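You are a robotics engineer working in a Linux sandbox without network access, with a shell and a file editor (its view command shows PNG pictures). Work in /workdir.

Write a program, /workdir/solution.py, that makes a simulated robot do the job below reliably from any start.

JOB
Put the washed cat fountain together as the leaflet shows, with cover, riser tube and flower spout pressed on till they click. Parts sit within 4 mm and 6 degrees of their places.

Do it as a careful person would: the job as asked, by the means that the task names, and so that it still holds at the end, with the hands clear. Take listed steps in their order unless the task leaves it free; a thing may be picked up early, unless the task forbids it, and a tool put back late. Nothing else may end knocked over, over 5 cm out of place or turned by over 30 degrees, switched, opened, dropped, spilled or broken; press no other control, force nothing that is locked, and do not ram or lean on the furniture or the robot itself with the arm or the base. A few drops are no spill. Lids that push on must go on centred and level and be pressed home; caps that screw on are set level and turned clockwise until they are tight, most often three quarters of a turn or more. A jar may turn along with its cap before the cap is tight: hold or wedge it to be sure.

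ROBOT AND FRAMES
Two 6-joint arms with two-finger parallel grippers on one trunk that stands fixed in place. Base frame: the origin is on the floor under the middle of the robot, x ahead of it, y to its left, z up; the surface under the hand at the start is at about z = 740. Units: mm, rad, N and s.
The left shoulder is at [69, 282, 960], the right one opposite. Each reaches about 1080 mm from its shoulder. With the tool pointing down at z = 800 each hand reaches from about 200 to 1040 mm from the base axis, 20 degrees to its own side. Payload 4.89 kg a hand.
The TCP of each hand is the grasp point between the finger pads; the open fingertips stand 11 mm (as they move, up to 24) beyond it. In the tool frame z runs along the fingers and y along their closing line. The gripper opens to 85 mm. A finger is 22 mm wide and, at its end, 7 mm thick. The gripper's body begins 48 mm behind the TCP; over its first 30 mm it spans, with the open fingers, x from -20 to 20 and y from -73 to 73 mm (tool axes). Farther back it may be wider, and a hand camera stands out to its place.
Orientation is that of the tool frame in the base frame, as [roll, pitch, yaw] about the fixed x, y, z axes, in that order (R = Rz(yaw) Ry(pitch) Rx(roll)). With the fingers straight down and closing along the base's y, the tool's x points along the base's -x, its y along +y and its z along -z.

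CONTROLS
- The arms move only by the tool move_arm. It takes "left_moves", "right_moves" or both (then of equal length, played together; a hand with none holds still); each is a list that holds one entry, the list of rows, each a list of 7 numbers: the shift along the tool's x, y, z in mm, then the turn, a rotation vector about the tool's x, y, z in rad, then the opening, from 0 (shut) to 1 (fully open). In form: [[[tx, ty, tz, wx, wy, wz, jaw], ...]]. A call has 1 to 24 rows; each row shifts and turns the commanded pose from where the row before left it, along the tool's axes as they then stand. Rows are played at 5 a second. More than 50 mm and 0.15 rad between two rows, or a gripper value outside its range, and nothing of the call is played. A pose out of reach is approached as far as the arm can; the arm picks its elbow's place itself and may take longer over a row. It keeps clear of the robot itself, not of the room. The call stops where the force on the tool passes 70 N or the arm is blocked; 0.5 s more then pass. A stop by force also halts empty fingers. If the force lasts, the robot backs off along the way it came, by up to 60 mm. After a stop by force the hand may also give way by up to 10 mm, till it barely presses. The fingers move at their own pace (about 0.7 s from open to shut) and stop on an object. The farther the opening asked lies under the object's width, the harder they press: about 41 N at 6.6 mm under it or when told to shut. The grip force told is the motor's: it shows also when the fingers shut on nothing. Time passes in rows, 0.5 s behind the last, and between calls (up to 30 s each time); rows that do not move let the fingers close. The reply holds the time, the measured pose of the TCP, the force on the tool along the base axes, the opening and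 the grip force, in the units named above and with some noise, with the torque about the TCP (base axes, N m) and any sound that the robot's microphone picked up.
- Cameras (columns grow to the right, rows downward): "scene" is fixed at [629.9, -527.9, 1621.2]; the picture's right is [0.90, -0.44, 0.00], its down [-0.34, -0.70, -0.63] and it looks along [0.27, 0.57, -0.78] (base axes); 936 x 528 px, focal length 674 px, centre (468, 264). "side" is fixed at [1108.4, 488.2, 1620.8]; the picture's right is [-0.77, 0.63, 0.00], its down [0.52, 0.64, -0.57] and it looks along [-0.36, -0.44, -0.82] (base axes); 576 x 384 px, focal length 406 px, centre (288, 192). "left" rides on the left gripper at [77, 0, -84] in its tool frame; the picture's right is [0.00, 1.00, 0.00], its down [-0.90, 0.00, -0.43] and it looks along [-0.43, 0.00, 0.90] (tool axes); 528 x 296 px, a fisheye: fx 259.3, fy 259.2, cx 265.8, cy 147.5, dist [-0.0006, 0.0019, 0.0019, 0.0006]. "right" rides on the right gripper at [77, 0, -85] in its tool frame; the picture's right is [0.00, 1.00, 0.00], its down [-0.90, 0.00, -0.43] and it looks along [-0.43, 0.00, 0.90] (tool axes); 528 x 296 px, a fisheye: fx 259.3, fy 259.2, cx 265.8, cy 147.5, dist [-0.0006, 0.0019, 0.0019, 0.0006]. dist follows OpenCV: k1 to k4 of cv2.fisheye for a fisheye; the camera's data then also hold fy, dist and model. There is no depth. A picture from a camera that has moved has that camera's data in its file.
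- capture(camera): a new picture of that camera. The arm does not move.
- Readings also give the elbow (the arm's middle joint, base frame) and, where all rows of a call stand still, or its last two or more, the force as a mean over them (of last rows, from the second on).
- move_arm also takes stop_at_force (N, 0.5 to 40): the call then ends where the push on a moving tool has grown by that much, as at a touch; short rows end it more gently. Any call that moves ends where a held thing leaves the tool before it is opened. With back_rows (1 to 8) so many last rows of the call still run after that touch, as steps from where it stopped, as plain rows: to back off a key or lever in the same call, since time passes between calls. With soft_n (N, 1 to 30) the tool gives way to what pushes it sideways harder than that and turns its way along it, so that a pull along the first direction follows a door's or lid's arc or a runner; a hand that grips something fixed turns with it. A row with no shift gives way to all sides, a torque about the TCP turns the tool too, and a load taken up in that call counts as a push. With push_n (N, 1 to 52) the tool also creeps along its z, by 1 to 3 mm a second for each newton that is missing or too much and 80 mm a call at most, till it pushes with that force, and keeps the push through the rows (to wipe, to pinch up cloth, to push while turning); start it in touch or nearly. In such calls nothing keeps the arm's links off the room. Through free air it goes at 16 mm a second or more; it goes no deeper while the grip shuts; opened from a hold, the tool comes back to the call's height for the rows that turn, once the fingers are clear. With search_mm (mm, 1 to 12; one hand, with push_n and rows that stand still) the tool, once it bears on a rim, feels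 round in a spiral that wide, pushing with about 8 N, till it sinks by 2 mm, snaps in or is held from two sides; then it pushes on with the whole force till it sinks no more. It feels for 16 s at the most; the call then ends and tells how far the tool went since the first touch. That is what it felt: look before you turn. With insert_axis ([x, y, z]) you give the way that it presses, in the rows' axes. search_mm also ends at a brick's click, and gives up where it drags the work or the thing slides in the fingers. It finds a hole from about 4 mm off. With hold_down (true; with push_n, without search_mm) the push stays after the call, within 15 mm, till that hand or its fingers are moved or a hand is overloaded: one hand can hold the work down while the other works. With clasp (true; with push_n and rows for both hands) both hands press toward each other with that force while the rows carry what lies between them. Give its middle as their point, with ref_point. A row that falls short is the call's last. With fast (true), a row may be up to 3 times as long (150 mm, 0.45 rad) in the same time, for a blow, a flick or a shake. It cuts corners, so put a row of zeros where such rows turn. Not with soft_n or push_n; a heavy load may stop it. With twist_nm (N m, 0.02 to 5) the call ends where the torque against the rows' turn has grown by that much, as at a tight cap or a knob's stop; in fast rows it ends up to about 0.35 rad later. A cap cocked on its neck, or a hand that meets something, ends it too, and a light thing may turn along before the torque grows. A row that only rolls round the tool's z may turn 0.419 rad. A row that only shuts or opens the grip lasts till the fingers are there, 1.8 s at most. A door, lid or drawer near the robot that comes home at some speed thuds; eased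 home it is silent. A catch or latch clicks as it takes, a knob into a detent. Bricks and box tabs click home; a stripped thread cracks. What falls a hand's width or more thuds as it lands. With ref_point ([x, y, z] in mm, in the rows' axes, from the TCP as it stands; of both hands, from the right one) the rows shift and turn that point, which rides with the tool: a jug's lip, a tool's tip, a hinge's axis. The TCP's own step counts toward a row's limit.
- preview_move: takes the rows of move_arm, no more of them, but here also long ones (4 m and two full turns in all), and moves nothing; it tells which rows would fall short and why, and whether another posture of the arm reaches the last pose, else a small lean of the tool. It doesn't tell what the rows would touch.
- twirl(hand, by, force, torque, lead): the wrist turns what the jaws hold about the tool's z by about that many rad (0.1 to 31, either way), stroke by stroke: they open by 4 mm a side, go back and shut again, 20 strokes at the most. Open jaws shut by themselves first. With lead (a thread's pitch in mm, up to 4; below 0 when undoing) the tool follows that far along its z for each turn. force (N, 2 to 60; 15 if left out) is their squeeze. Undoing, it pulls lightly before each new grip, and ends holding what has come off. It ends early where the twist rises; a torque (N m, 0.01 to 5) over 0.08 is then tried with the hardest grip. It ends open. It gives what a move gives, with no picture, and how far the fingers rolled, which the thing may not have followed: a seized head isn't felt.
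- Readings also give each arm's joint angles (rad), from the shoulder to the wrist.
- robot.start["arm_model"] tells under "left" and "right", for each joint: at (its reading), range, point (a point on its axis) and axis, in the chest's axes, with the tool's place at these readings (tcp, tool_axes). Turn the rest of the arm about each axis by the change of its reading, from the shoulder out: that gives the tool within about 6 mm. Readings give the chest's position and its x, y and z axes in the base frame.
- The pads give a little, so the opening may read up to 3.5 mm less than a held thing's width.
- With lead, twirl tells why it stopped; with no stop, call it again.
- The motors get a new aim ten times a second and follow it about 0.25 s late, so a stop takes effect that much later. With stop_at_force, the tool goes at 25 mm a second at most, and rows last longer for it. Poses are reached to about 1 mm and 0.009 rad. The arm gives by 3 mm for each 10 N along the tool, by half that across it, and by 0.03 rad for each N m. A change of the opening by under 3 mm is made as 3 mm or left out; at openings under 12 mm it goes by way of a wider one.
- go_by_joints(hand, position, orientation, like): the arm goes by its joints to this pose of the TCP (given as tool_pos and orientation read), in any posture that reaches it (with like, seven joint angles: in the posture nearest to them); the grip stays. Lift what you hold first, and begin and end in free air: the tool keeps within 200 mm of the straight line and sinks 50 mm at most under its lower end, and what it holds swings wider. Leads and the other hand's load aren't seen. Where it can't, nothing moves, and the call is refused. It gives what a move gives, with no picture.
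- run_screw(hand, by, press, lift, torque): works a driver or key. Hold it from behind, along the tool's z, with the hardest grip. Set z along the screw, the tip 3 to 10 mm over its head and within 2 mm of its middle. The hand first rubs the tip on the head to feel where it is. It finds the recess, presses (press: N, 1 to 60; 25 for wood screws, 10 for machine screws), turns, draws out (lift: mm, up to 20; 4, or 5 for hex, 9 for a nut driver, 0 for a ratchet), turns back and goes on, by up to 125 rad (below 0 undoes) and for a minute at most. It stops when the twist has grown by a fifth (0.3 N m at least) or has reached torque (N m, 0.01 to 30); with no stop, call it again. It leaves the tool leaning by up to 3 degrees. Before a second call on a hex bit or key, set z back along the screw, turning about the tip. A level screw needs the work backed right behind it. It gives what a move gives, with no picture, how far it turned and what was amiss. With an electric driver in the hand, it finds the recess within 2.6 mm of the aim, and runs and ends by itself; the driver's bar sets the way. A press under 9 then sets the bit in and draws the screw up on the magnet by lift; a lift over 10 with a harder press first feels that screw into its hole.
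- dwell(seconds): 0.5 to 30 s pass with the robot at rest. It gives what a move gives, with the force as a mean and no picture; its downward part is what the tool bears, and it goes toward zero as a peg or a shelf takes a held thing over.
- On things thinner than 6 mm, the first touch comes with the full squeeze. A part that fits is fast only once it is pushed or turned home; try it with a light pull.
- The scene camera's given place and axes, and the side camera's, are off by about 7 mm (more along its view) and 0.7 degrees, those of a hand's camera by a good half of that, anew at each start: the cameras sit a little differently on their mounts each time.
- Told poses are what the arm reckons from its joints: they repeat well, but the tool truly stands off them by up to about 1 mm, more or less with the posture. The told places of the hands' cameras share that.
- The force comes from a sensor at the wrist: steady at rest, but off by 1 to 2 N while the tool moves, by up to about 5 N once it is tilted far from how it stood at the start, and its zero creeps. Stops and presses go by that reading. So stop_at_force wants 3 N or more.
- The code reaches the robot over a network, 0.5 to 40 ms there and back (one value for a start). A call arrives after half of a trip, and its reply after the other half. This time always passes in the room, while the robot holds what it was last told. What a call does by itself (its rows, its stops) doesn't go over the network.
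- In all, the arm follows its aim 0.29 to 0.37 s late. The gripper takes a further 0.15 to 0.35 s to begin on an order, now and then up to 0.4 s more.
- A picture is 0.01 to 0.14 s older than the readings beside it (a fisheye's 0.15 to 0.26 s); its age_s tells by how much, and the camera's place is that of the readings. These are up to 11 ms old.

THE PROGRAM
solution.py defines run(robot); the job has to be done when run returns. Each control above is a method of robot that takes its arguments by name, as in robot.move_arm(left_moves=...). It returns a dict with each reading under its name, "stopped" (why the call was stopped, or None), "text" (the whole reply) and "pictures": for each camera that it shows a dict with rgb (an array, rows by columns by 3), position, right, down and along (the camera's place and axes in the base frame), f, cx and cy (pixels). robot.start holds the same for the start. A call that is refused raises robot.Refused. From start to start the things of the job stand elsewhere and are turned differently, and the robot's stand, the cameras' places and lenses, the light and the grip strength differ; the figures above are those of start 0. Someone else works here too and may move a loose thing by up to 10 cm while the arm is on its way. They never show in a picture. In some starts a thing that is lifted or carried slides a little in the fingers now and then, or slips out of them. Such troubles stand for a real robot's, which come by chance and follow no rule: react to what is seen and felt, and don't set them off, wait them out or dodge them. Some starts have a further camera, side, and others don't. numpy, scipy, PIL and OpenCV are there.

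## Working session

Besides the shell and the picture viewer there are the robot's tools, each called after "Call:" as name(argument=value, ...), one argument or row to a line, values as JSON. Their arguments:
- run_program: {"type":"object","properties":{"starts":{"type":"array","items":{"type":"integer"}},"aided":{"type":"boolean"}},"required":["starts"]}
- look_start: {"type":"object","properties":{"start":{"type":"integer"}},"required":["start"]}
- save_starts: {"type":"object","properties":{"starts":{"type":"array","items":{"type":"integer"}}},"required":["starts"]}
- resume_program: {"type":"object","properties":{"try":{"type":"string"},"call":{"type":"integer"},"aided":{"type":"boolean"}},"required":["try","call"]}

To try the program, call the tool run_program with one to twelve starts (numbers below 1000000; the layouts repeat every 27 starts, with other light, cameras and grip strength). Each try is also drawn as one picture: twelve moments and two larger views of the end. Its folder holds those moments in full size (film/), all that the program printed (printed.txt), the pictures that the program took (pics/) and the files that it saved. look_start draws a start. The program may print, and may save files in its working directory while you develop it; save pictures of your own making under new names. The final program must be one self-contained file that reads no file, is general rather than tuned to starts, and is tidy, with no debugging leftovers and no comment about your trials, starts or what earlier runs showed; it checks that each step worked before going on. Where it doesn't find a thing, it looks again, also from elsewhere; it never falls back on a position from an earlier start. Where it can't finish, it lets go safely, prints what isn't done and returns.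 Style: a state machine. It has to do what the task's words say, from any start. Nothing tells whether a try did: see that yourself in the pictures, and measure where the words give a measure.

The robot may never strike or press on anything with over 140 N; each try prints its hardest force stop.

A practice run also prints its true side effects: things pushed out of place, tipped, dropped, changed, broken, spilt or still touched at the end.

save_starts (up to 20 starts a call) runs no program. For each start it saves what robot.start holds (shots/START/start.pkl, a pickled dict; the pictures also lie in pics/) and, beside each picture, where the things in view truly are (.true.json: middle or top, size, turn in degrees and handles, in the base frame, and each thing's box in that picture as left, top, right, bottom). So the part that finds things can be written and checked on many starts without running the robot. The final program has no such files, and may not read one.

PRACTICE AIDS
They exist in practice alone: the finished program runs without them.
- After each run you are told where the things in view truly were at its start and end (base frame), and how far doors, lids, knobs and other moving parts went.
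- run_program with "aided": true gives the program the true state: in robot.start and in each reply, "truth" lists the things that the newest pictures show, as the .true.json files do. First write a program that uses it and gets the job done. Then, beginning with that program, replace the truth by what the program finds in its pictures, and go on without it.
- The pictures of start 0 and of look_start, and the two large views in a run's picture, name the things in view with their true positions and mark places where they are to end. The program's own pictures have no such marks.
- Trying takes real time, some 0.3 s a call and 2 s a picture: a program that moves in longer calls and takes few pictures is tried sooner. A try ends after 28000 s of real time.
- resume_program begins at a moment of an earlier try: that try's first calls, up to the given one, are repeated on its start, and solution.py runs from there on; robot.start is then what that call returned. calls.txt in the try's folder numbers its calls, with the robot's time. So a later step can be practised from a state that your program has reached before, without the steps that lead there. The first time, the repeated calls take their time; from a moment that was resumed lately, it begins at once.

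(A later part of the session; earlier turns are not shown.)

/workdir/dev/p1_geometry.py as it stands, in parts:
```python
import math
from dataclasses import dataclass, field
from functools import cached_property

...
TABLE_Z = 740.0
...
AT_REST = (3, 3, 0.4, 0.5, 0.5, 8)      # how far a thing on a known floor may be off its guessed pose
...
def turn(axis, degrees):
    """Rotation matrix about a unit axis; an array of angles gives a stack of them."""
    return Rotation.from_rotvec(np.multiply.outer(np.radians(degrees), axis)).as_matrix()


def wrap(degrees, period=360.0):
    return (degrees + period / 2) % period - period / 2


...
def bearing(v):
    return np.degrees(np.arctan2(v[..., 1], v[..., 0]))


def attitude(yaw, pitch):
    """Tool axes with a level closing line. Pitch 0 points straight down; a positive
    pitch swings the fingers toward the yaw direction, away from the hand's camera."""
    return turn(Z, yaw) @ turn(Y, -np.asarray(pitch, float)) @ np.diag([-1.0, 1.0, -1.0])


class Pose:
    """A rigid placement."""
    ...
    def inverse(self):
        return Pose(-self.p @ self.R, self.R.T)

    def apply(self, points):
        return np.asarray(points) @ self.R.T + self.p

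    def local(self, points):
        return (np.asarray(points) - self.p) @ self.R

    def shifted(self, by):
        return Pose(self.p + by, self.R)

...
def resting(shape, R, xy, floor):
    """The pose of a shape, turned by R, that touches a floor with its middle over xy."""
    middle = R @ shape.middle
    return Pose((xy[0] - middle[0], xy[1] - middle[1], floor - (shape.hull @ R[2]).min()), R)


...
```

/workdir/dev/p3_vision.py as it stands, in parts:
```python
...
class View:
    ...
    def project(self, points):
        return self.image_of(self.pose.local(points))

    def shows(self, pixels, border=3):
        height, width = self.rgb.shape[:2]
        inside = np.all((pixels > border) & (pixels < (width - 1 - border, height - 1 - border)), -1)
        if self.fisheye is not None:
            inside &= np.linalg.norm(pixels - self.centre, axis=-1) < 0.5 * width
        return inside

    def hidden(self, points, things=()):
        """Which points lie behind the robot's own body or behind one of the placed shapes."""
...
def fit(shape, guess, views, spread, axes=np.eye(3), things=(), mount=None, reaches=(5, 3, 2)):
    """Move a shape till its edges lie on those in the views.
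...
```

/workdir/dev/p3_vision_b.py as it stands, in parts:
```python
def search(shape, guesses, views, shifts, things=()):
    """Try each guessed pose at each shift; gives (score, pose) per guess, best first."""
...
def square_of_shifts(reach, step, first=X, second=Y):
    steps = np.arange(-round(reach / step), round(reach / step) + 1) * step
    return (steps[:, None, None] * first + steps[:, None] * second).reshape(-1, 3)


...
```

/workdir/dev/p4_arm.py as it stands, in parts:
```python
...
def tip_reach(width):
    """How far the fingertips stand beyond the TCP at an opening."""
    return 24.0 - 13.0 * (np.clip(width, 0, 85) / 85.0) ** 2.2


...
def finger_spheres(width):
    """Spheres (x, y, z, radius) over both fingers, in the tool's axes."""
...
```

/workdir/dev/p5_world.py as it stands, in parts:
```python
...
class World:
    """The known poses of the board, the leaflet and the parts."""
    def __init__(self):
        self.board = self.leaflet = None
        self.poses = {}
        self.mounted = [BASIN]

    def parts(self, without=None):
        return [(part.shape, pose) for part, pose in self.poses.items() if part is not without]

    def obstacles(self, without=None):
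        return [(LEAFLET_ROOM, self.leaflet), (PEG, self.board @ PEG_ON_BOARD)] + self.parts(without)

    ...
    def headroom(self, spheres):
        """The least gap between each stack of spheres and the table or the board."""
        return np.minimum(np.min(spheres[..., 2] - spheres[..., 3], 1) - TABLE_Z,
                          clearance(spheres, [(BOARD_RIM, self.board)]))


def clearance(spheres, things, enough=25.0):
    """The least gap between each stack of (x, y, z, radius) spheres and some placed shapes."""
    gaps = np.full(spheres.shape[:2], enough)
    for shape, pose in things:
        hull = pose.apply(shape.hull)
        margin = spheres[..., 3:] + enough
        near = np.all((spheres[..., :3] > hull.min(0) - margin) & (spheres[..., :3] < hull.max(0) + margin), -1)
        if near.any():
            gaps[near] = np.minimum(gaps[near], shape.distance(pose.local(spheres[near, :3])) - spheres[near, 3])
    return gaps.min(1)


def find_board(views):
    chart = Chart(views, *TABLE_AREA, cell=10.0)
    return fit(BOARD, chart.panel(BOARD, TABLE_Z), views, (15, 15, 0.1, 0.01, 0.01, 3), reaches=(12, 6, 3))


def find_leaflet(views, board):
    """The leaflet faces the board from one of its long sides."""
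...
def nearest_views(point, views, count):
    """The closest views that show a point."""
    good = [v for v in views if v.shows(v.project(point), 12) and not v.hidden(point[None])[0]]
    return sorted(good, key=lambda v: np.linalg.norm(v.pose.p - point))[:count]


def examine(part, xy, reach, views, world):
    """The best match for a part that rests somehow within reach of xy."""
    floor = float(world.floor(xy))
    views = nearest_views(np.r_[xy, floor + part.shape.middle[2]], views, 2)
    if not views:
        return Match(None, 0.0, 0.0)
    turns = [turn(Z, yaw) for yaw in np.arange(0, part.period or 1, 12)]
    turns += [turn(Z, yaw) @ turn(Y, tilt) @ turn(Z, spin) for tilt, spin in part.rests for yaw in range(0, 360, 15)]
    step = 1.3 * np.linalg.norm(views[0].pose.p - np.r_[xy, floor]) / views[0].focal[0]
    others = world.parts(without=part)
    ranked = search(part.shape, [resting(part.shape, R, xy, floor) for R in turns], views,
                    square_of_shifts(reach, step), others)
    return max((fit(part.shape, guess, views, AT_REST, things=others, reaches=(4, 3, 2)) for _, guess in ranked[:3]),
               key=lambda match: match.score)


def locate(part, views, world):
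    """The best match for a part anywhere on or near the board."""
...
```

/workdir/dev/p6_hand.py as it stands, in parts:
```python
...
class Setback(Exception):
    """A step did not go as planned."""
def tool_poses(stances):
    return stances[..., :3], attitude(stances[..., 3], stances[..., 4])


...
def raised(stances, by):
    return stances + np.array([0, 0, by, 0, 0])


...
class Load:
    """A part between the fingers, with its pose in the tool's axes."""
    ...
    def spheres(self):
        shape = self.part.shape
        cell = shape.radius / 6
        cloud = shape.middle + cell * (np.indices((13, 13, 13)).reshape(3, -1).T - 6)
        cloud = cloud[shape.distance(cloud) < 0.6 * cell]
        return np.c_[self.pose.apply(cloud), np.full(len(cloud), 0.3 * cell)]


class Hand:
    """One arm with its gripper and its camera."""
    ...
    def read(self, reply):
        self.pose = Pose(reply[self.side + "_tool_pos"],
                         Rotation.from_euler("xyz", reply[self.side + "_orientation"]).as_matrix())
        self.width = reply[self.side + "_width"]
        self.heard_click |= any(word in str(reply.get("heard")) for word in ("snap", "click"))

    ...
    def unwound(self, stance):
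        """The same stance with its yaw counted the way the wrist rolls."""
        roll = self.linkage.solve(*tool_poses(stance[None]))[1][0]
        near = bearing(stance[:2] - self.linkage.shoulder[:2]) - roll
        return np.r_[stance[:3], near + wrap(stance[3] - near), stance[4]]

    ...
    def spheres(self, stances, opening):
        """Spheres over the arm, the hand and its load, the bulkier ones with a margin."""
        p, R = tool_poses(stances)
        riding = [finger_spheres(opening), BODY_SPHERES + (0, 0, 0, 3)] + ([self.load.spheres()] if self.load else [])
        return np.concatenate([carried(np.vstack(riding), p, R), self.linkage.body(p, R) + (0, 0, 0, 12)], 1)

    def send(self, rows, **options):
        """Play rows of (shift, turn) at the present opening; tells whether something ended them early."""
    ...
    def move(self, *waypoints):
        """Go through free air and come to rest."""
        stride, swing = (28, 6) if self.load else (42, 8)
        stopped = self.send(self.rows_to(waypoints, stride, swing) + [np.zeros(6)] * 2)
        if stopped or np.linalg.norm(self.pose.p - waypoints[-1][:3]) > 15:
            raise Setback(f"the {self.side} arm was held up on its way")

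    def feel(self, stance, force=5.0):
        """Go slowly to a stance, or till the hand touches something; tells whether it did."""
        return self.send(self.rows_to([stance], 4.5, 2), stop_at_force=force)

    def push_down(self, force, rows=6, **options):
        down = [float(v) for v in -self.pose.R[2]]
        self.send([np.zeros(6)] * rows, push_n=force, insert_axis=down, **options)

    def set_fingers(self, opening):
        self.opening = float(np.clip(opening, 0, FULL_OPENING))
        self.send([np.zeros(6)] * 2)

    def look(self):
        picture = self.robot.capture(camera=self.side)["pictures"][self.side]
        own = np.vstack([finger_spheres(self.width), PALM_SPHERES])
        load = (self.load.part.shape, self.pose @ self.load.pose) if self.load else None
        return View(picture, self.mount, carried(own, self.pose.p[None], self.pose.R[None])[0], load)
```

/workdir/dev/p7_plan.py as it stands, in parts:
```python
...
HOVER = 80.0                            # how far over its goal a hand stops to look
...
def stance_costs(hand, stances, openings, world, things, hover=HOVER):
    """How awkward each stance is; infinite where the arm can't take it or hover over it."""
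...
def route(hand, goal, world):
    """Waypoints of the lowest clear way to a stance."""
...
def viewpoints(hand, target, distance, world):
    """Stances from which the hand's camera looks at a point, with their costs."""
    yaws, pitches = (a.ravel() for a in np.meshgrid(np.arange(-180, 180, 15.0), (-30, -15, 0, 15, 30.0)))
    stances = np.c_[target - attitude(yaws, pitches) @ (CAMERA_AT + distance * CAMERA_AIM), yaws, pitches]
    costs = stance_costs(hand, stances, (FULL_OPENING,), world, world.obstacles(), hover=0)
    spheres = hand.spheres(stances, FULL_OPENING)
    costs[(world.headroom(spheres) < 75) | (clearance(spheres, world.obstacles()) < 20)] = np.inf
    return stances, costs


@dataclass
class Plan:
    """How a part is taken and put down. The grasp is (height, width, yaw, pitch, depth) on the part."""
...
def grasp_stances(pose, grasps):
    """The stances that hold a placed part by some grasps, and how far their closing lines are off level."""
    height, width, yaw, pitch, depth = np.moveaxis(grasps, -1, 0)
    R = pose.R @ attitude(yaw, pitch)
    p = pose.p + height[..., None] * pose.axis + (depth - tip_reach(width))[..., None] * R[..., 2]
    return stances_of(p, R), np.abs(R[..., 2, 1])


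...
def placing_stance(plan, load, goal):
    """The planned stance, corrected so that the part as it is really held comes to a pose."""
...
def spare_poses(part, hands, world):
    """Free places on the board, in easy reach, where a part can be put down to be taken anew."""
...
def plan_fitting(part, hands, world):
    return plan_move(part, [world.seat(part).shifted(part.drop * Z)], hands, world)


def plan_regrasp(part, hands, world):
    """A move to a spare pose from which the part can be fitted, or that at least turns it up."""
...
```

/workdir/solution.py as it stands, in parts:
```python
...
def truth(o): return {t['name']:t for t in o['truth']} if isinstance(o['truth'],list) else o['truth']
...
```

```bash
cd /workdir; cat > dev/p8_job.py <<'E'


# --------------------------------------------------------------------------
# The job, as a state machine: each state is a method that returns the next
# --------------------------------------------------------------------------

PARKED = np.array([500, 450, 1070, 0, 0.0])
SURVEY = np.array([(620, 400, 1070, 0, 0), (720, 130, 1070, 0, 0), (860, 290, 1060, 0, 10.0)])
SETBACKS_A_PART = 7


class GiveUp(Exception):
    """The job can't be finished."""


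class Job:
    def __init__(self, robot):
        self.robot = robot
        self.hands = [Hand(robot, side) for side in ("left", "right")]
        self.hand = self.hands[0]
        self.world = World()
        self.views = []             # pictures in which the parts still being looked for may show
        self.to_do = list(LEAFLET_ORDER)
        self.plan = None
        self.regrasping = False
        self.clicked = False
        self.presses = self.setbacks = self.replans = 0

    @property
    def part(self):
        return self.to_do[0]

    def run(self):
        state = self.survey
        while state:
            try:
                state = state()
            except (Setback, self.robot.Refused) as setback:
                print(f"{state.__name__}: {setback}")
                self.setbacks += 1
                state = self.recover if self.setbacks <= SETBACKS_A_PART else self.stop
            except GiveUp as reason:
                print(reason)
                state = self.stop

    # ---- moving about ----

    def use(self, hand):
        """Work with one hand, with the other out of the way."""
        if hand is not self.hand:
            self.park(self.hand)
            self.hand = hand
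        return hand

    def park(self, hand):
        self.travel(hand, PARKED * (1, hand.outward, 1, 1, 1))

    def travel(self, hand, stance):
        if self.world.leaflet:
            hand.move(*route(hand, stance, self.world))
        else:
            hand.move(np.r_[hand.stance[:2], stance[2], hand.stance[3:]], hand.unwound(stance))

    def look_at(self, target, distance, unlike=()):
        """A picture of a place, from an easy stance that differs from some earlier ones."""
        options = []
        for hand in (hand for hand in self.hands if not hand.load):
            stances, costs = viewpoints(hand, target, distance, self.world)
            costs += 0.5 * (hand is not self.hand) - novelty(stances, unlike)
            options.append((costs.min(), stances[costs.argmin()], hand))
        cost, stance, hand = min(options, key=lambda option: option[0])
        if np.isfinite(cost):
            self.travel(self.use(hand), stance)
            self.views.append(hand.look())
        return stance

    # ---- getting to know the table ----

    def survey(self):
        """Find the board, the leaflet and the basin from high up."""
        world = self.world
        for hand in self.hands:
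            self.travel(hand, PARKED * (1, hand.outward, 1, 1, 1))
        for shift in ((0, 0), (-130, 60), (0, 160)):
            for hand in self.hands:
                for stance in SURVEY:
                    self.travel(self.use(hand), (stance + (*shift, 0, 0, 0)) * (1, hand.outward, 1, 1, 1))
                    self.views.append(hand.look())
            if world.lay_out(self.views):
                return self.calibrate
        raise GiveUp("the drying board, the leaflet or the basin was not found")

    def calibrate(self):
        """Learn how each hand's camera sits, from pictures of the basin taken all round."""
        world = self.world
        for hand in (self.hand, *(hand for hand in self.hands if hand is not self.hand)):
            self.use(hand)
            taken, views = [], []
            for distance in (300, 210, 300, 210):
                stances, costs = viewpoints(hand, world.poses[BASIN].p + 30 * Z, distance, world)
                costs -= 3 * novelty(stances, taken)
                if np.isfinite(costs.min()):
                    taken.append(stances[costs.argmin()])
                    self.travel(hand, taken[-1])
                    views.append(hand.look())
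            match = calibrate(hand.mount, views, world)
            if match.score < BASIN.likely:
                raise Setback("the basin's pictures don't agree")
            world.poses[BASIN] = match.pose
            self.views += views
        world.lay_out(self.views)
        self.calibrated = True
        return self.find

    def find(self):
        """Find every part whose place isn't known, looking from more places while one is missing."""
        world = self.world
        taken = []
        for target in (None, *world.search_points()):
            if target is not None:
                taken.append(self.look_at(target, 280, taken))
            if world.take_stock(self.views):
                break
        self.views = []
        for part in (BASIN, self.part):
            if part not in world.poses:
                raise GiveUp(f"the {part.name} was not found")
        return self.carry if self.hand.load else self.choose

    # ---- taking a part ----

    def choose(self):
        """Plan how to fit the next part, or else how to put it down so that it can be."""
        self.plan = plan_fitting(self.part, self.hands, self.world)
        self.regrasping = self.plan is None
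        if self.regrasping:
            self.plan = plan_regrasp(self.part, self.hands, self.world)
        if self.plan is None:
            raise GiveUp(f"there is no way to take the {self.part.name}")
        return self.approach

    def picking_stance(self):
        return self.hand.unwound(grasp_stances(self.world.poses[self.part], self.plan.grasp)[0])

    def still_there(self, views):
        """Update the next part's pose from close pictures; tells whether it was about where it was thought to be."""
        part, world = self.part, self.world
        before = world.poses[part]
        match = examine(part, before.apply(part.shape.middle)[:2], 12, views, world)
        if match.score < part.likely:
            world.lose(part)
            self.views = views[-1:]
            return False
        world.poses[part] = turned_like(part, match.pose, before)
        return stray(part.shape, world.poses[part], before) < 6

    def approach(self):
        """Come down over the part, looking twice, since someone may move it."""
        hand = self.use(self.plan.hand)
        hand.opening = self.plan.opening
        self.travel(hand, raised(self.picking_stance(), HOVER))
        views = [hand.look()]
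        if self.still_there(views):
            top = self.world.poses[self.part].apply(self.part.shape.hull)[:, 2].max()
            stance = self.picking_stance()
            tips = hand.spheres(stance[None], hand.opening)[0, :len(finger_spheres(0)), 2].min()
            if hand.feel(raised(stance, max(top + 8 - tips, 20))):
                raise Setback(f"the hand touched something over the {self.part.name}")
            hand.wait()
            views.append(hand.look())
            if self.still_there(views[-1:]):
                self.world.refine(self.part, views)
                return self.grasp
            hand.move(raised(stance, HOVER))
        self.replans += 1
        if self.replans > 8:
            raise Setback(f"the {self.part.name} keeps turning up elsewhere")
        return self.choose if self.part in self.world.poses else self.find

    def grasp(self):
        hand, part, world = self.hand, self.part, self.world
        stance, width = self.picking_stance(), self.plan.grasp[1]
        hand.move(np.r_[stance[:2], hand.stance[2], stance[3:]])
        if hand.feel(stance) and hand.pose.p[2] > stance[2] + 2:
            raise Setback(f"the fingers met something beside the {part.name}")
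        hand.set_fingers(0)
        if not width - 4.5 < hand.width < width + 3.5:
            raise Setback(f"the fingers shut to {hand.width:.0f} mm on the {part.name}")
        held = hand.pose.inverse() @ world.poses.pop(part)
        held.p[1] -= held.apply(self.plan.grasp[0] * Z)[1]
        hand.load = Load(part, held, hand.width)
        self.clicked, self.presses = False, 0
        hand.move(raised(hand.stance, HOVER))
        return self.set_aside if self.regrasping else self.carry

    def let_go(self):
        """Open the fingers a little and rise clear of the part."""
        hand = self.hand
        load, hand.load = hand.load, None
        self.world.poses[load.part] = hand.pose @ load.pose
        hand.set_fingers(load.width + 9)
        top = self.world.poses[load.part].apply(load.part.shape.hull)[:, 2].max()
        hand.move(raised(hand.stance, np.clip(top + 60 - hand.pose.p[2], 50, HOVER)))

    def set_aside(self):
        """Put the held part down on a spare place."""
        hand, plan = self.hand, self.plan
        stance = placing_stance(plan, hand.load, plan.goal)
        self.travel(hand, raised(stance, HOVER))
        hand.move(raised(stance, 25))
        hand.feel(raised(stance, -4), 4.0)
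        self.let_go()
        self.world.poses[self.part] = plan.goal
        return self.choose

    # ---- fitting it ----

    def carry(self):
        """Bring the part over its place; measure that place and how the part is held."""
        hand, world = self.use(self.plan.hand), self.world
        load = hand.load
        stance = placing_stance(self.plan, load, world.seat(load.part))
        hover = raised(stance, world.fountain_top() + 16 - world.seat(load.part).p[2])
        beside = hover + np.outer((1, -1), np.r_[attitude(*hover[3:])[:, 1] * (load.part.shape.radius + 22), 0, 0])
        costs = stance_costs(hand, beside, (load.width,), world, world.obstacles(), hover=0)
        costs += np.linalg.norm(beside[:, :3] - hand.pose.p, axis=1) / 200
        views = []
        for stop in [beside[costs.argmin()]] * bool(np.isfinite(costs.min())) + [hover]:
            self.travel(hand, stop)
            views.append(hand.look())
        if not measure_load(hand, views[-1], world):
            raise Setback(f"the {load.part.name} doesn't show between the fingers as it was taken")
        if not world.track_fountain(views, load.part.base):
            self.views = views
            world.lose(BASIN)
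            return self.find
        return self.insert

    def insert(self):
        """Lower the part onto its place, feeling for it if it catches on a rim."""
        hand, part = self.hand, self.part
        seat = self.world.seat(part)
        stance = placing_stance(self.plan, hand.load, seat)

        def home():
            return hand.pose.p[2] - stance[2] < 2.5 + part.drop

        hand.heard_click = False
        self.travel(hand, np.r_[stance[:2], hand.stance[2], stance[3:]])
        hand.feel(raised(stance, -3), 4.0)
        if not home():
            hand.push_down(8)
        if not home():
            hand.push_down(10, search_mm=5)
        if not home():
            raise Setback(f"the {part.name} stays {hand.pose.p[2] - stance[2]:.0f} mm over its place")
        if not part.drop:
            hand.push_down(14)
        self.clicked = hand.heard_click
        self.let_go()
        self.world.poses[part] = seat
        return self.verify

    def verify(self):
        """See that the part sits in its place."""
        part, world = self.part, self.world
        view = self.hand.look()
        if not world.sits_right(part, view):
            raise Setback(f"the {part.name} doesn't sit in its place")
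        if part.clicks and not self.clicked:
            return self.press
        world.mounted.append(self.to_do.pop(0))
        self.setbacks = self.replans = 0
        if not self.to_do:
            return self.stop
        return self.choose if self.part in world.poses else self.find

    def press(self):
        """Press the part home with the shut fingertips, till it clicks."""
        hand, part = self.hand, self.part
        self.presses += 1
        if self.presses > 2:
            raise Setback(f"the {part.name} doesn't click")
        stance = pressing_stance(hand, part, self.world)
        hand.opening = 0.0
        self.travel(hand, raised(stance, 45))
        hand.move(raised(stance, 8))
        hand.heard_click = False
        if hand.feel(raised(stance, -5)):
            for force in (34, 52):
                if not hand.heard_click:
                    hand.push_down(force, rows=8)
        self.clicked = hand.heard_click
        hand.move(raised(stance, 45))
        hand.set_fingers(60)
        return self.verify

    # ---- when things go wrong, and at the end ----

    def recover(self):
        """Get clear, then take stock again."""
        hand, world = self.hand, self.world
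        if hand.load and hand.width < hand.load.width - 6:
            world.poses[hand.load.part] = hand.pose @ hand.load.pose
            hand.load = None
        elif not hand.load and hand.width > hand.opening + 3:
            hand.set_fingers(hand.width + 9)
        hand.move(raised(hand.stance, np.clip(TABLE_Z + 180 - hand.pose.p[2], 20, HOVER + 30)))
        if hand.load:
            return self.set_aside if self.regrasping else self.carry
        hand.set_fingers(FULL_OPENING)
        self.views = []
        if not self.calibrated:
            return self.survey
        world.lose(self.part)
        return self.find

    def stop(self):
        """Leave the hands empty and clear, and tell what isn't done."""
        try:
            for hand in (self.hand, *self.hands):
                if hand.load:
                    self.put_down(hand)
                self.park(hand)
        except (Setback, self.robot.Refused) as setback:
            print(f"stop: {setback}")
        if self.to_do:
            print("Not fitted: " + ", ".join(part.name for part in self.to_do))
        else:
            print("The fountain is put together.")


def run(robot):
    Job(robot).run()
E
python - <<'E'
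p='/workdir/dev/p8_job.py'; s=open(p).read()
s=s.replace("        self.regrasping = False\n        self.clicked = False\n","        self.calibrated = self.regrasping = self.clicked = False\n")
s=s.replace('''    def stop(self):''','''    def put_down(self, hand):
        """Set what a hand holds on the board, as it is held."""
        part = hand.load.part
        pose = self.world.poses[part] = hand.pose @ hand.load.pose
        spot = next(spare_poses(part, self.hands, self.world))
        del self.world.poses[part]
        goal = resting(part.shape, pose.R, spot.p[:2], TABLE_Z + BOARD.height)
        stance = hand.stance + (*(goal.p - pose.p), 0, 0)
        self.travel(self.use(hand), raised(stance, HOVER))
        hand.feel(raised(stance, -4), 4.0)
        self.let_go()

    def stop(self):''')
open(p,'w').write(s)

p='/workdir/dev/p7_plan.py'; s=open(p).read()
s=s.replace('''@dataclass
class Plan:''','''def novelty(stances, earlier):
    """How far (rad) each stance is turned from the nearest of some earlier ones, up to 1.5."""
    result = np.full(len(stances), 1.5)
    for other in earlier:
        result = np.minimum(result, Rotation.from_matrix(attitude(*other[3:]).T @ tool_poses(stances)[1]).magnitude())
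    return result


def pressing_stance(hand, part, world):
    """A stance with the shut fingertips on the top of a part."""
    yaws, pitches = (a.ravel() for a in np.meshgrid(np.arange(-180, 180, 15.0), np.arange(-30, 31, 7.5)))
    tips = np.c_[7 * np.sign(pitches), 0 * yaws, np.full(len(yaws), tip_reach(0))]
    top = world.poses[part].p + part.shape.height * Z
    stances = np.c_[top - np.einsum("nij,nj->ni", attitude(yaws, pitches), tips), yaws, pitches]
    costs = stance_costs(hand, stances, (0,), world, world.obstacles(without=part), hover=45) + np.abs(pitches) / 15
    if not np.isfinite(costs.min()):
        raise Setback(f"the {part.name} can't be reached for pressing")
    return hand.unwound(stances[costs.argmin()])


@dataclass
class Plan:''')
open(p,'w').write(s)

p='/workdir/dev/p6_hand.py'; s=open(p).read()
s=s.replace('''    def set_fingers(self, opening):
        self.opening = float(np.clip(opening, 0, FULL_OPENING))
        self.send([np.zeros(6)] * 2)
''','''    def wait(self):
        self.send([np.zeros(6)] * 2)

    def set_fingers(self, opening):
        self.opening = float(np.clip(opening, 0, FULL_OPENING))
        self.wait()
''')
s+='''

def measure_load(hand, view, world):
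    """Correct how the held part sits between the fingers, where it may have slid or swung."""
    load, bare = hand.load, replace_load(view)
    shape, pose = load.part.shape, hand.pose @ load.pose
    pads = hand.pose.apply(0.6 * tip_reach(load.width) * Z)
    swings = [Pose(pads, turn(hand.pose.R[:, 1], a)) @ Pose(-pads) @ pose for a in (0, -7, 7, -14, 14, -24, 24)]
    match = fit(shape, pose, [bare], (0.7, 0.4, 0.7, 0.4, 2, 2), hand.pose.R, reaches=(4, 3, 2))
    if match.score < load.part.likely + 0.1:
        shifts = square_of_shifts(9, 0.75, hand.pose.R[:, 0], hand.pose.R[:, 2])
        guess = search(shape, swings, [bare], shifts)[0][1]
        slid = fit(shape, guess, [bare], (2, 0.4, 2, 0.4, 4, 3), hand.pose.R, reaches=(4, 3, 2))
        match = slid if slid.score > match.score + 0.08 else match
    if match.score < 0.6 * load.part.likely:
        return False
    load.pose = hand.pose.inverse() @ match.pose
    return True


def replace_load(view):
    bare = copy.copy(view)
    bare.load = None
    return bare
'''
open(p,'w').write(s)
p='/workdir/dev/p1_geometry.py'; s=open(p).read()
s=s.replace("import math\nfrom dataclasses import dataclass, field\n","import copy\nimport math\nfrom dataclasses import dataclass\n")
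open(p,'w').write(s)

p='/workdir/dev/p5_world.py'; s=open(p).read()
s=s.replace('''        self.poses = {}
''','''        self.poses = {}
        self.last_seen = {}
''')
s=s.replace('''

def clearance(''','''
    def fountain_top(self):
        return max(self.poses[part].p[2] + part.shape.height for part in self.mounted)

    def lay_out(self, views):
        """Find the board, the leaflet and the basin."""
        board = find_board(views)
        leaflet = find_leaflet(views, board.pose)
        if min(board.score, leaflet.score) < 0.25:
            return False
        self.leaflet = leaflet.pose
        self.board = board.pose @ Pose(R=turn(Z, 0 if board.pose.local(leaflet.pose.p)[1] > 0 else 180))
        if BASIN not in self.poses:
            match = locate(BASIN, views, self)
            if match.score > 0.6 * BASIN.likely:
                self.poses[BASIN] = match.pose
        return BASIN in self.poses

    def lose(self, part):
        """Forget where a part is; with the basin, what is mounted in it."""
        for gone in self.mounted if part is BASIN else [part]:
            if gone in self.poses:
                self.last_seen[gone] = self.poses.pop(gone)

    def search_points(self):
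        """Places to look at: where missing parts last were, then all over the board."""
        points = [pose.p for part, pose in self.last_seen.items() if part not in self.poses][:1] * 3
        points += list(self.board.apply([(x, y, 0) for x in (-270, 0, 270) for y in (-110, 110)]))
        return [np.r_[point[:2], TABLE_Z + 20] for point in points]

    def take_stock(self, views):
        """Look for the missing parts in some views; tells whether none is missing now."""
        for part in PLAINEST_FIRST if views else ():
            if part not in self.poses and (part is BASIN or part not in self.mounted):
                match = locate(part, views, self)
                if match.score > part.likely:
                    self.poses[part] = match.pose
                    if part is BASIN:
                        for other in self.mounted[1:]:
                            self.poses[other] = self.last_seen[other].shifted(match.pose.p - self.last_seen[BASIN].p)
        return len(self.poses) == len(PLAINEST_FIRST)

    def refine(self, part, views):
        match = fit(part.shape, self.poses[part], views, AT_REST, things=self.parts(without=part), reaches=(3, 2))
        if match.score > part.likely:
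            self.poses[part] = match.pose

    def track_fountain(self, views, base):
        """Follow a shift of what is put together so far, then measure the part that the next goes on."""
        rim = DISH if DISH in self.mounted else BASIN
        for part in dict.fromkeys((rim, base)):
            before = self.poses[part]
            match = examine(part, before.p[:2], 5, views, self, before.p[2])
            if match.score < part.likely:
                return False
            for other in self.mounted if part is rim else ():
                self.poses[other] = self.poses[other].shifted(match.pose.p - before.p)
            self.poses[part] = match.pose
        return True

    def sits_right(self, part, view):
        """Whether a view shows a part upright in its place."""
        self.track_fountain([view], BASIN if DISH not in self.mounted else DISH) if part is not DISH else None
        seat = self.seat(part)
        match = examine(part, seat.p[:2], 5, [view], self, seat.p[2])
        if match.score < part.likely or np.linalg.norm(match.pose.p - seat.p) > 3.0:
            return False
        self.poses[part] = match.pose
        return not part.keyed or abs(wrap(match.pose.yaw - seat.yaw, part.period)) < 6


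def turned_like(part, pose, other):
    """Of the poses in which a part looks the same, the one nearest to another."""
    twist = bearing(pose.R.T @ other.R[:, 0])
    return pose @ Pose(R=turn(Z, twist - wrap(twist, part.period) if part.period else twist))


def stray(shape, a, b):
    """How far any point of a shape lies apart in two poses."""
    return np.linalg.norm(a.apply(shape.hull) - b.apply(shape.hull), axis=1).max()


def clearance(''')
s=s.replace('''def examine(part, xy, reach, views, world):
    """The best match for a part that rests somehow within reach of xy."""
    floor = float(world.floor(xy))
''','''def examine(part, xy, reach, views, world, upright_on=None):
    """The best match for a part within reach of xy: resting somehow, or upright at a given height."""
    floor = float(world.floor(xy)) if upright_on is None else upright_on
''')
s=s.replace('''    turns += [turn(Z, yaw) @ turn(Y, tilt) @ turn(Z, spin) for tilt, spin in part.rests for yaw in range(0, 360, 15)]
''','''    for tilt, spin in part.rests if upright_on is None else ():
        turns += [turn(Z, yaw) @ turn(Y, tilt) @ turn(Z, spin) for yaw in range(0, 360, 15)]
''')
s=s.replace('''    good = [v for v in views if v.shows(v.project(point), 12) and not v.hidden(point[None])[0]]
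    return sorted(good, key=lambda v: np.linalg.norm(v.pose.p - point))[:count]
''','''    good = [v for v in views if v.shows(v.project(point), 12)]
    return sorted(good, key=lambda v: np.linalg.norm(v.pose.p - point) + 300 * v.hidden(point[None])[0])[:count]
''')
s+='''

def calibrate(mount, views, world):
    """Find a camera's mount and the basin's pose together."""
    match = fit(BASIN.shape, world.poses[BASIN], views, (6, 6, 0.5, 0.3, 0.3, 0.1), mount=mount,
                reaches=(14, 10, 7, 5, 3))
    match = examine(BASIN, match.pose.p[:2], 2, views, world)
    return fit(BASIN.shape, match.pose, views, (2, 2, 0.5, 0.3, 0.3, 4), mount=mount, reaches=(3, 2, 2))
'''
open(p,'w').write(s)
E
cat > dev/hooks.py <<'E'


# ======== development hooks (not part of the final program) ========
import pickle as _pk, time as _tm
np.set_printoptions(precision=1, suppress=True, linewidth=200)
_TN={BASIN:'fountain basin',PUMP:'fountain pump',IMPELLER:'pump impeller',COVER:'impeller cover',TUBE:'riser tube',DISH:'drinking dish',RING:'carbon filter ring',FLOWER:'flower spout'}
class _D: truth={}; t=0; log=[]; npic=0; job=None; t0=_tm.time()
class _Spy:
    def __init__(s,r): s._r=r; s.start=r.start; s.Refused=r.Refused; s._note(r.start)
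    def _note(s,o):
        for t in o.get('truth') or []: _D.truth[t['name']]=t
        _D.t=o.get('t',_D.t)
    def move_arm(s,**k):
        o=s._r.move_arm(**k); s._note(o); side='left' if 'left_moves' in k else 'right'
        extra={a:b for a,b in k.items() if not a.endswith('moves') and a!='insert_axis'}
        other=[l for l in o['text'].split('\n') if l and not l.startswith(('left_','right_','t:','chest','truth'))]
        if extra or other or o['stopped']:
            print('      move',extra,'p',np.array(o[side+'_tool_pos']),'F',np.array(o[side+'_contact_force']),'w',o[side+'_width'],[l[:200] for l in other])
        return o
    def capture(s,**k):
        o=s._r.capture(**k); s._note(o); _D.npic+=1; return o
def _err(part,pose):
    t=_D.truth.get(_TN[part])
    if not t or pose is None: return ''
    h=pose.apply(part.shape.hull); c=(h.min(0)+h.max(0))/2
    return 'ERR %s tilt %s'%(c-t['centre'],t['tilt'])+(' dyaw %.0f'%wrap(pose.yaw-t['yaw'],part.period) if part.period else '')
def _fmt(part,m):
    return '%s none'%part.name if m.pose is None else '%s %.2f seen %.2f at %s tilt %.1f yaw %.0f %s'%(part.name,m.score,m.seen,m.pose.p,m.pose.tilt,m.pose.yaw,_err(part,m.pose))
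_examine=examine
def examine(part,xy,reach,views,world,*a):
    m=_examine(part,xy,reach,views,world,*a); print('    examine',[v.n for v in views][-3:],_fmt(part,m))
    _D.log.append(('examine',part.name,np.array(xy),reach,[v.n for v in views],a,m.score,m.pose and (m.pose.p,m.pose.R),{p.name:(q.p,q.R) for p,q in world.poses.items()})); return m
_look=Hand.look
_views=[]
def _hl(self):
    v=_look(self); v.n=len(_views)
    _views.append(dict(side=self.side,rgb=v.rgb.astype(np.uint8),told=(v.told.p,v.told.R),focal=v.focal,centre=v.centre,fisheye=v.fisheye,blockers=v.blockers,tool=(self.pose.p,self.pose.R),width=self.width,
        load=self.load and (self.load.part.name,v.load[1].p,v.load[1].R),truth=dict(_D.truth),state=_D.state)); return v
Hand.look=_hl
_ml=measure_load
def measure_load(hand,view,*a):
    b=hand.load.pose; r=_ml(hand,view,*a); n=hand.load.pose
    print('    in hand',r,'shift',n.p-b.p,'turn',np.degrees(Rotation.from_matrix(n.R@b.R.T).as_rotvec()),_err(hand.load.part,hand.pose@n)); return r
_cal=calibrate
def calibrate(mount,views,world):
    m=_cal(mount,views,world); print('    mount',mount.error[:3],np.degrees(mount.error[3:])*10,_fmt(BASIN,m)); return m
def _wrap(name):
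    f=getattr(Job,name)
    def g(self):
        _D.state=name
        print('%s [%s] t=%.0f real %.0f %s %s'%(name.upper(),self.to_do[0].name if self.to_do else '',_D.t,_tm.time()-_D.t0,self.hand.side,self.hand.stance),flush=True)
        r=f(self)
        if name=='choose': print('    plan',self.plan.hand.side,'grasp',self.plan.grasp,'place',self.plan.place,'cost %.1f'%self.plan.cost,'REGRASP'*self.regrasping)
        if name=='grasp' and self.hand.load: print('    width',self.hand.load.width)
        return r
    g.__name__=name; setattr(Job,name,g)
for _n in STATES if 'STATES' in globals() else 'survey calibrate find choose approach grasp set_aside carry insert verify press recover stop'.split(): _wrap(_n)
def run(robot):
    job=Job(_Spy(robot))
    try: job.run()
    finally:
        w=job.world
        _pk.dump(dict(views=_views,log=_D.log,mounts={h.side:h.mount.error for h in job.hands},board=w.board and (w.board.p,w.board.R),leaflet=w.leaflet and (w.leaflet.p,w.leaflet.R),start={k:v for k,v in robot.start.items() if k!='pictures'}),open('dbg.pkl','wb'))
        print('END t=%.0f real %.0f pics %d'%(_D.t,_tm.time()-_D.t0,_D.npic))
E
cat > dev/build.sh <<'E'
#!/bin/bash
cd /workdir
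cat dev/p0_*.py dev/p1_*.py dev/p2_*.py dev/p3_vision.py dev/p3_vision_b.py dev/p[4-9]_*.py > solution.py
[ "$1" = final ] || cat dev/hooks.py >> solution.py
python -c "import ast,sys; ast.parse(open('solution.py').read())" && wc -l solution.py
E
chmod +x dev/build.sh; printf '"""Put the cat fountain together as its leaflet shows."""\n' > dev/p0_head.py; dev/build.sh; python -c "
import solution"
```

```text
1631 solution.py
```

Call:
run_program(
  starts=[3],
  aided=true,
)

```text
start 3: the program crashed; ended at 23 s after 15 calls; force stops 0; side effects: none; picture: runs/012_start3/film.png
truly, at the start (base frame, mm): fountain basin middle [788.0, -5.0, 779.0], turned -166.0 degrees; fountain pump middle [681.0, 186.0, 764.0], turned -103.0 degrees; pump impeller middle [685.0, 310.0, 765.0], turned 48.0 degrees; drinking dish middle [773.0, -232.0, 767.0], turned 162.0 degrees; carbon filter ring middle [884.0, 174.0, 758.0], turned -142.0 degrees; impeller cover middle [927.0, 48.0, 762.0], turned 121.0 degrees; riser tube middle [789.0, 192.0, 758.0], turned 32.0 degrees; flower spout middle [831.0, 330.0, 763.0], turned -150.0 degrees; tea towel middle [344.0, 757.0, 882.0], its own corners [[171.0, 861.0, 880.0], [173.0, 857.0, 882.0], [180.0, 859.0, 883.0], [185.0, 859.0, 886.0]], 27% lying open
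truly, at the end (base frame, mm): fountain basin middle [788.0, -5.0, 779.0], turned -166.0 degrees; fountain pump middle [681.0, 186.0, 764.0], turned -103.0 degrees; pump impeller middle [685.0, 310.0, 765.0], turned 48.0 degrees; drinking dish middle [773.0, -232.0, 767.0], turned 162.0 degrees; carbon filter ring middle [884.0, 174.0, 758.0], turned -142.0 degrees; impeller cover middle [927.0, 48.0, 762.0], turned 121.0 degrees; riser tube middle [789.0, 192.0, 758.0], turned 32.0 degrees; flower spout middle [831.0, 330.0, 763.0], turned -150.0 degrees; tea towel middle [344.0, 757.0, 882.0], its own corners [[171.0, 861.0, 880.0], [173.0, 857.0, 882.0], [180.0, 859.0, 883.0], [185.0, 859.0, 886.0]], 27% lying open; drying board middle [829.0, -16.0, 749.0], turned -86.0 degrees
n about the tool's z of: [2.618, -3.316]"]
      move {} p [ 620.4 -400.  1070.2] F [-0.2  0.  -0.1] w 85.2 ["right joints allow a turn about the tool's z of: [3.142, -2.793]"]
      move {} p [ 718.7 -129.3 1070.3] F [ 0.  -0.1  0. ] w 85.2 ["right joints allow a turn about the tool's z of: [2.793, -3.142]"]
      move {} p [ 861.1 -290.8 1060.3] F [-0.1  0.1  0.7] w 85.2 ["right joints allow a turn about the tool's z of: [2.967, -2.967]"]
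    examine [3, 4, 5] basin 0.63 seen 1.00 at [790.2 -12.9 749. ] tilt 0.8 yaw 7 ERR [ 2.7 -7.4 -1. ] tilt 0 dyaw -7
    examine [3, 4, 5] basin 0.13 seen 1.00 at [742.  -59.2 749.6] tilt 0.4 yaw 104 ERR [-45.7 -54.   -0.4] tilt 0 dyaw 90
    examine [3, 4, 5] basin 0.17 seen 1.00 at [739.   34.  749.6] tilt 0.2 yaw 25 ERR [-49.2  39.   -0.4] tilt 0 dyaw 11
    examine [3, 4, 5] basin 0.07 seen 1.00 at [866.6 -82.3 749.6] tilt 0.1 yaw 171 ERR [ 78.7 -77.3  -0.4] tilt 0 dyaw -23
CALIBRATE [pump] t=23 real 40 right [ 861.1 -290.8 1060.3    0.1   10. ]
  return _methods._mean(a, axis=axis, dtype=dtype,
  ret = ret.dtype.type(ret / rcount)
    examine [] basin none
END t=23 real 40 pics 6
Traceback (most recent call last):
  File "solution.py", line 1627, in run
    try: job.run()
         ~~~~~~~^^
  File "solution.py", line 1258, in run
    state = state()
  File "solution.py", line 1619, in g
    r=f(self)
  File "solution.py", line 1327, in calibrate
    match = calibrate(hand.mount, views, world)
  File "solution.py", line 1613, in calibrate
    m=_cal(mount,views,world); print('    mount',mount.error[:3],np.degrees(mount.error[3:])*10,_fmt(BASIN,m)); return m
  File "solution.py", line 872, in calibrate
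    return fit(BASIN.shape, match.pose, views, (2, 2, 0.5, 0.3, 0.3, 4), mount=mount, reaches=(3, 2, 2))
  File "solution.py", line 482, in fit
    pivot = guess.apply(shape.middle)
            ^^^^^^^^^^^
AttributeError: 'NoneType' object has no attribute 'apply'
```

```bash
cd /workdir; wc -l dev/p*.py dev/hooks.py | tail -14; python - <<'E'
p='/workdir/dev/p7_plan.py'; s=open(p).read()
s=s.replace("costs[(world.headroom(spheres) < 75) | (clearance","costs[(spheres[..., 2].min(1) < TABLE_Z + 90) | (clearance")
open(p,'w').write(s)
p='/workdir/dev/hooks.py'; s=open(p).read()
s=s.replace("('left_','right_','t:','chest','truth')","('left_','right_','t:','chest','truth','left joints allow','right joints allow')")
open(p,'w').write(s)
E
dev/build.sh; head -20 runs/012_start3/printed.txt | cut -c1-200
```

```text
    1 dev/p0_head.py
  211 dev/p1_geometry.py
   82 dev/p2_shapes.py
  226 dev/p3_vision.py
   77 dev/p3_vision_b.py
   85 dev/p4_arm.py
  190 dev/p5_world.py
  159 dev/p6_hand.py
  191 dev/p7_plan.py
  345 dev/p8_job.py
   64 dev/hooks.py
 1631 total
1631 solution.py
SURVEY [pump] t=0 real 0 left [ 590.2  435.5 1001.8    0.    -0. ]
      move {} p [ 500.   449.3 1070.2] F [ 0.1 -0.6  0.2] w 85.2 ["left joints allow a turn about the tool's z of: [2.618, -3.316]"]
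      move {} p [ 499.9 -449.8 1069.4] F [0.2 0.5 0.3] w 85.2 ["right joints allow a turn about the tool's z of: [3.316, -2.618]"]
      move {} p [ 620.   400.5 1069.8] F [-0.8 -0.2 -0.2] w 85.2 ["left joints allow a turn about the tool's z of: [2.793, -3.142]"]
      move {} p [ 719.5  129.6 1069.3] F [0.1 0.4 0.4] w 85.2 ["left joints allow a turn about the tool's z of: [3.142, -2.793]"]
      move {} p [ 860.3  289.9 1060.4] F [-1.   0.   0.2] w 85.2 ["left joints allow a turn about the tool's z of: [2.967, -2.967]"]
      move {} p [ 499.8  449.2 1070.9] F [-0.4 -1.   0.2] w 85.2 ["left joints allow a turn about the tool's z of: [2.618, -3.316]"]
      move {} p [ 620.4 -400.  1070.2] F [-0.2  0.  -0.1] w 85.2 ["right joints allow a turn about the tool's z of: [3.142, -2.793]"]
      move {} p [ 718.7 -129.3 1070.3] F [ 0.  -0.1  0. ] w 85.2 ["right joints allow a turn about the tool's z of: [2.793, -3.142]"]
      move {} p [ 861.1 -290.8 1060.3] F [-0.1  0.1  0.7] w 85.2 ["right joints allow a turn about the tool's z of: [2.967, -2.967]"]
    examine [3, 4, 5] basin 0.63 seen 1.00 at [790.2 -12.9 749. ] tilt 0.8 yaw 7 ERR [ 2.7 -7.4 -1. ] tilt 0 dyaw -7
    examine [3, 4, 5] basin 0.13 seen 1.00 at [742.  -59.2 749.6] tilt 0.4 yaw 104 ERR [-45.7 -54.   -0.4] tilt 0 dyaw 90
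    examine [3, 4, 5] basin 0.17 seen 1.00 at [739.   34.  749.6] tilt 0.2 yaw 25 ERR [-49.2  39.   -0.4] tilt 0 dyaw 11
    examine [3, 4, 5] basin 0.07 seen 1.00 at [866.6 -82.3 749.6] tilt 0.1 yaw 171 ERR [ 78.7 -77.3  -0.4] tilt 0 dyaw -23
CALIBRATE [pump] t=23 real 40 right [ 861.1 -290.8 1060.3    0.1   10. ]
numpy/_core/fromnumeric.py:3860: RuntimeWarning: Mean of empty slice.
  return _methods._mean(a, axis=axis, dtype=dtype,
numpy/_core/_methods.py:144: RuntimeWarning: invalid value encountered in scalar divide
  ret = ret.dtype.type(ret / rcount)
    examine [] basin none
```

Call:
run_program(
  starts=[3],
  aided=true,
)

```text
start 3: the program ran to its end; ended at 272 s after 124 calls; force stops 0; side effects: none; picture: runs/013_start3/film.png
truly, at the start (base frame, mm): fountain basin middle [788.0, -5.0, 779.0], turned -166.0 degrees; fountain pump middle [681.0, 186.0, 764.0], turned -103.0 degrees; pump impeller middle [685.0, 310.0, 765.0], turned 48.0 degrees; drinking dish middle [773.0, -232.0, 767.0], turned 162.0 degrees; carbon filter ring middle [884.0, 174.0, 758.0], turned -142.0 degrees; impeller cover middle [927.0, 48.0, 762.0], turned 121.0 degrees; riser tube middle [789.0, 192.0, 758.0], turned 32.0 degrees; flower spout middle [831.0, 330.0, 763.0], turned -150.0 degrees; tea towel middle [344.0, 757.0, 882.0], its own corners [[171.0, 861.0, 880.0], [173.0, 857.0, 882.0], [180.0, 859.0, 883.0], [185.0, 859.0, 886.0]], 27% lying open
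truly, at the end (base frame, mm): fountain basin middle [789.0, -5.0, 779.0], turned -166.0 degrees; fountain pump middle [789.0, -5.0, 770.0], turned -166.0 degrees; pump impeller middle [789.0, -5.0, 779.0], turned 49.0 degrees; drinking dish middle [773.0, -232.0, 767.0], turned 162.0 degrees; carbon filter ring middle [884.0, 174.0, 758.0], turned -142.0 degrees; impeller cover middle [789.0, -5.0, 795.0], turned 158.0 degrees; riser tube middle [788.0, 193.0, 758.0], turned 121.0 degrees; flower spout middle [831.0, 330.0, 763.0], turned -150.0 degrees; tea towel middle [344.0, 757.0, 882.0], its own corners [[171.0, 861.0, 880.0], [173.0, 857.0, 882.0], [180.0, 859.0, 883.0], [185.0, 859.0, 886.0]], 27% lying open
9.7] tilt 0.0 yaw 0 ERR [ 87.5 464.2 -42.6] tilt 0
    examine [31, 32, 33] cover 0.00 seen 1.00 at [1014.5 -260.8  739.7] tilt 0.0 yaw 0 ERR [ 225.5 -255.8  -42.6] tilt 0
    examine [31, 32, 33] cover 0.08 seen 0.63 at [1036.7 -275.8  739.7] tilt 0.0 yaw 0 ERR [ 247.7 -270.8  -42.7] tilt 0
    examine [31, 32, 33] cover 0.00 seen 0.66 at [887.5 455.3 739.7] tilt 0.0 yaw -0 ERR [ 98.5 460.3 -42.7] tilt 0
    examine [32, 33, 34] cover 0.08 seen 0.63 at [1036.7 -275.8  739.7] tilt 0.0 yaw 0 ERR [ 247.7 -270.8  -42.7] tilt 0
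    examine [32, 33, 34] cover 0.00 seen 1.00 at [1014.4 -261.1  739.7] tilt 0.0 yaw 0 ERR [ 225.4 -256.1  -42.6] tilt 0
    examine [32, 33, 34] cover 0.00 seen 0.54 at [876.5 459.2 739.7] tilt 0.0 yaw 0 ERR [ 87.5 464.2 -42.6] tilt 0
    examine [32, 33, 34] cover 0.00 seen 0.66 at [887.5 455.3 739.7] tilt 0.0 yaw -0 ERR [ 98.5 460.3 -42.7] tilt 0
    examine [33, 34, 35] cover 0.00 seen 1.00 at [521.   18.  739.7] tilt 0.0 yaw -0 ERR [-268.    23.   -42.7] tilt 0
    examine [33, 34, 35] cover 0.00 seen 0.54 at [876.5 459.2 739.7] tilt 0.0 yaw 0 ERR [ 87.5 464.2 -42.6] tilt 0
    examine [33, 34, 35] cover 0.01 seen 1.00 at [1063.6  477.4  739.7] tilt 0.0 yaw -0 ERR [274.6 482.4 -42.6] tilt 0
    examine [33, 34, 35] cover 0.00 seen 0.91 at [600.1  70.1 739.7] tilt 0.0 yaw -0 ERR [-188.9   75.1  -42.7] tilt 0
    examine [34, 35, 36] cover 0.00 seen 0.55 at [1034.6 -478.9  739.7] tilt 0.0 yaw -0 ERR [ 245.6 -473.9  -42.7] tilt 0
    examine [34, 35, 36] cover 0.00 seen 1.00 at [521.   18.  739.7] tilt 0.0 yaw -0 ERR [-268.    23.   -42.7] tilt 0
    examine [34, 35, 36] cover 0.00 seen 1.00 at [1076.  -450.5  739.7] tilt 0.0 yaw 0 ERR [ 287.  -445.5  -42.6] tilt 0
    examine [34, 35, 36] cover 0.00 seen 1.00 at [1004.9 -352.4  739.7] tilt 0.0 yaw 0 ERR [ 215.9 -347.4  -42.6] tilt 0
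    examine [35, 36, 37] cover 0.00 seen 0.53 at [1034.7 -483.8  739.7] tilt 0.0 yaw -0 ERR [ 245.7 -478.8  -42.7] tilt 0
    examine [35, 36, 37] cover 0.00 seen 0.54 at [876.5 459.2 739.7] tilt 0.0 yaw 0 ERR [ 87.5 464.2 -42.6] tilt 0
    examine [35, 36, 37] cover 0.00 seen 0.50 at [1035.2 -492.9  739.7] tilt 0.0 yaw -0 ERR [ 246.2 -487.9  -42.7] tilt 0
    examine [35, 36, 37] cover 0.00 seen 1.00 at [521.   18.  739.7] tilt 0.0 yaw -0 ERR [-268.    23.   -42.7] tilt 0
the cover was not found
STOP [cover] t=264 real 345 right [ 936.3 -268.2  938.4  150.2  -15.1]
Not fitted: cover, riser tube, dish, filter ring, flower spout
END t=272 real 351 pics 38
```

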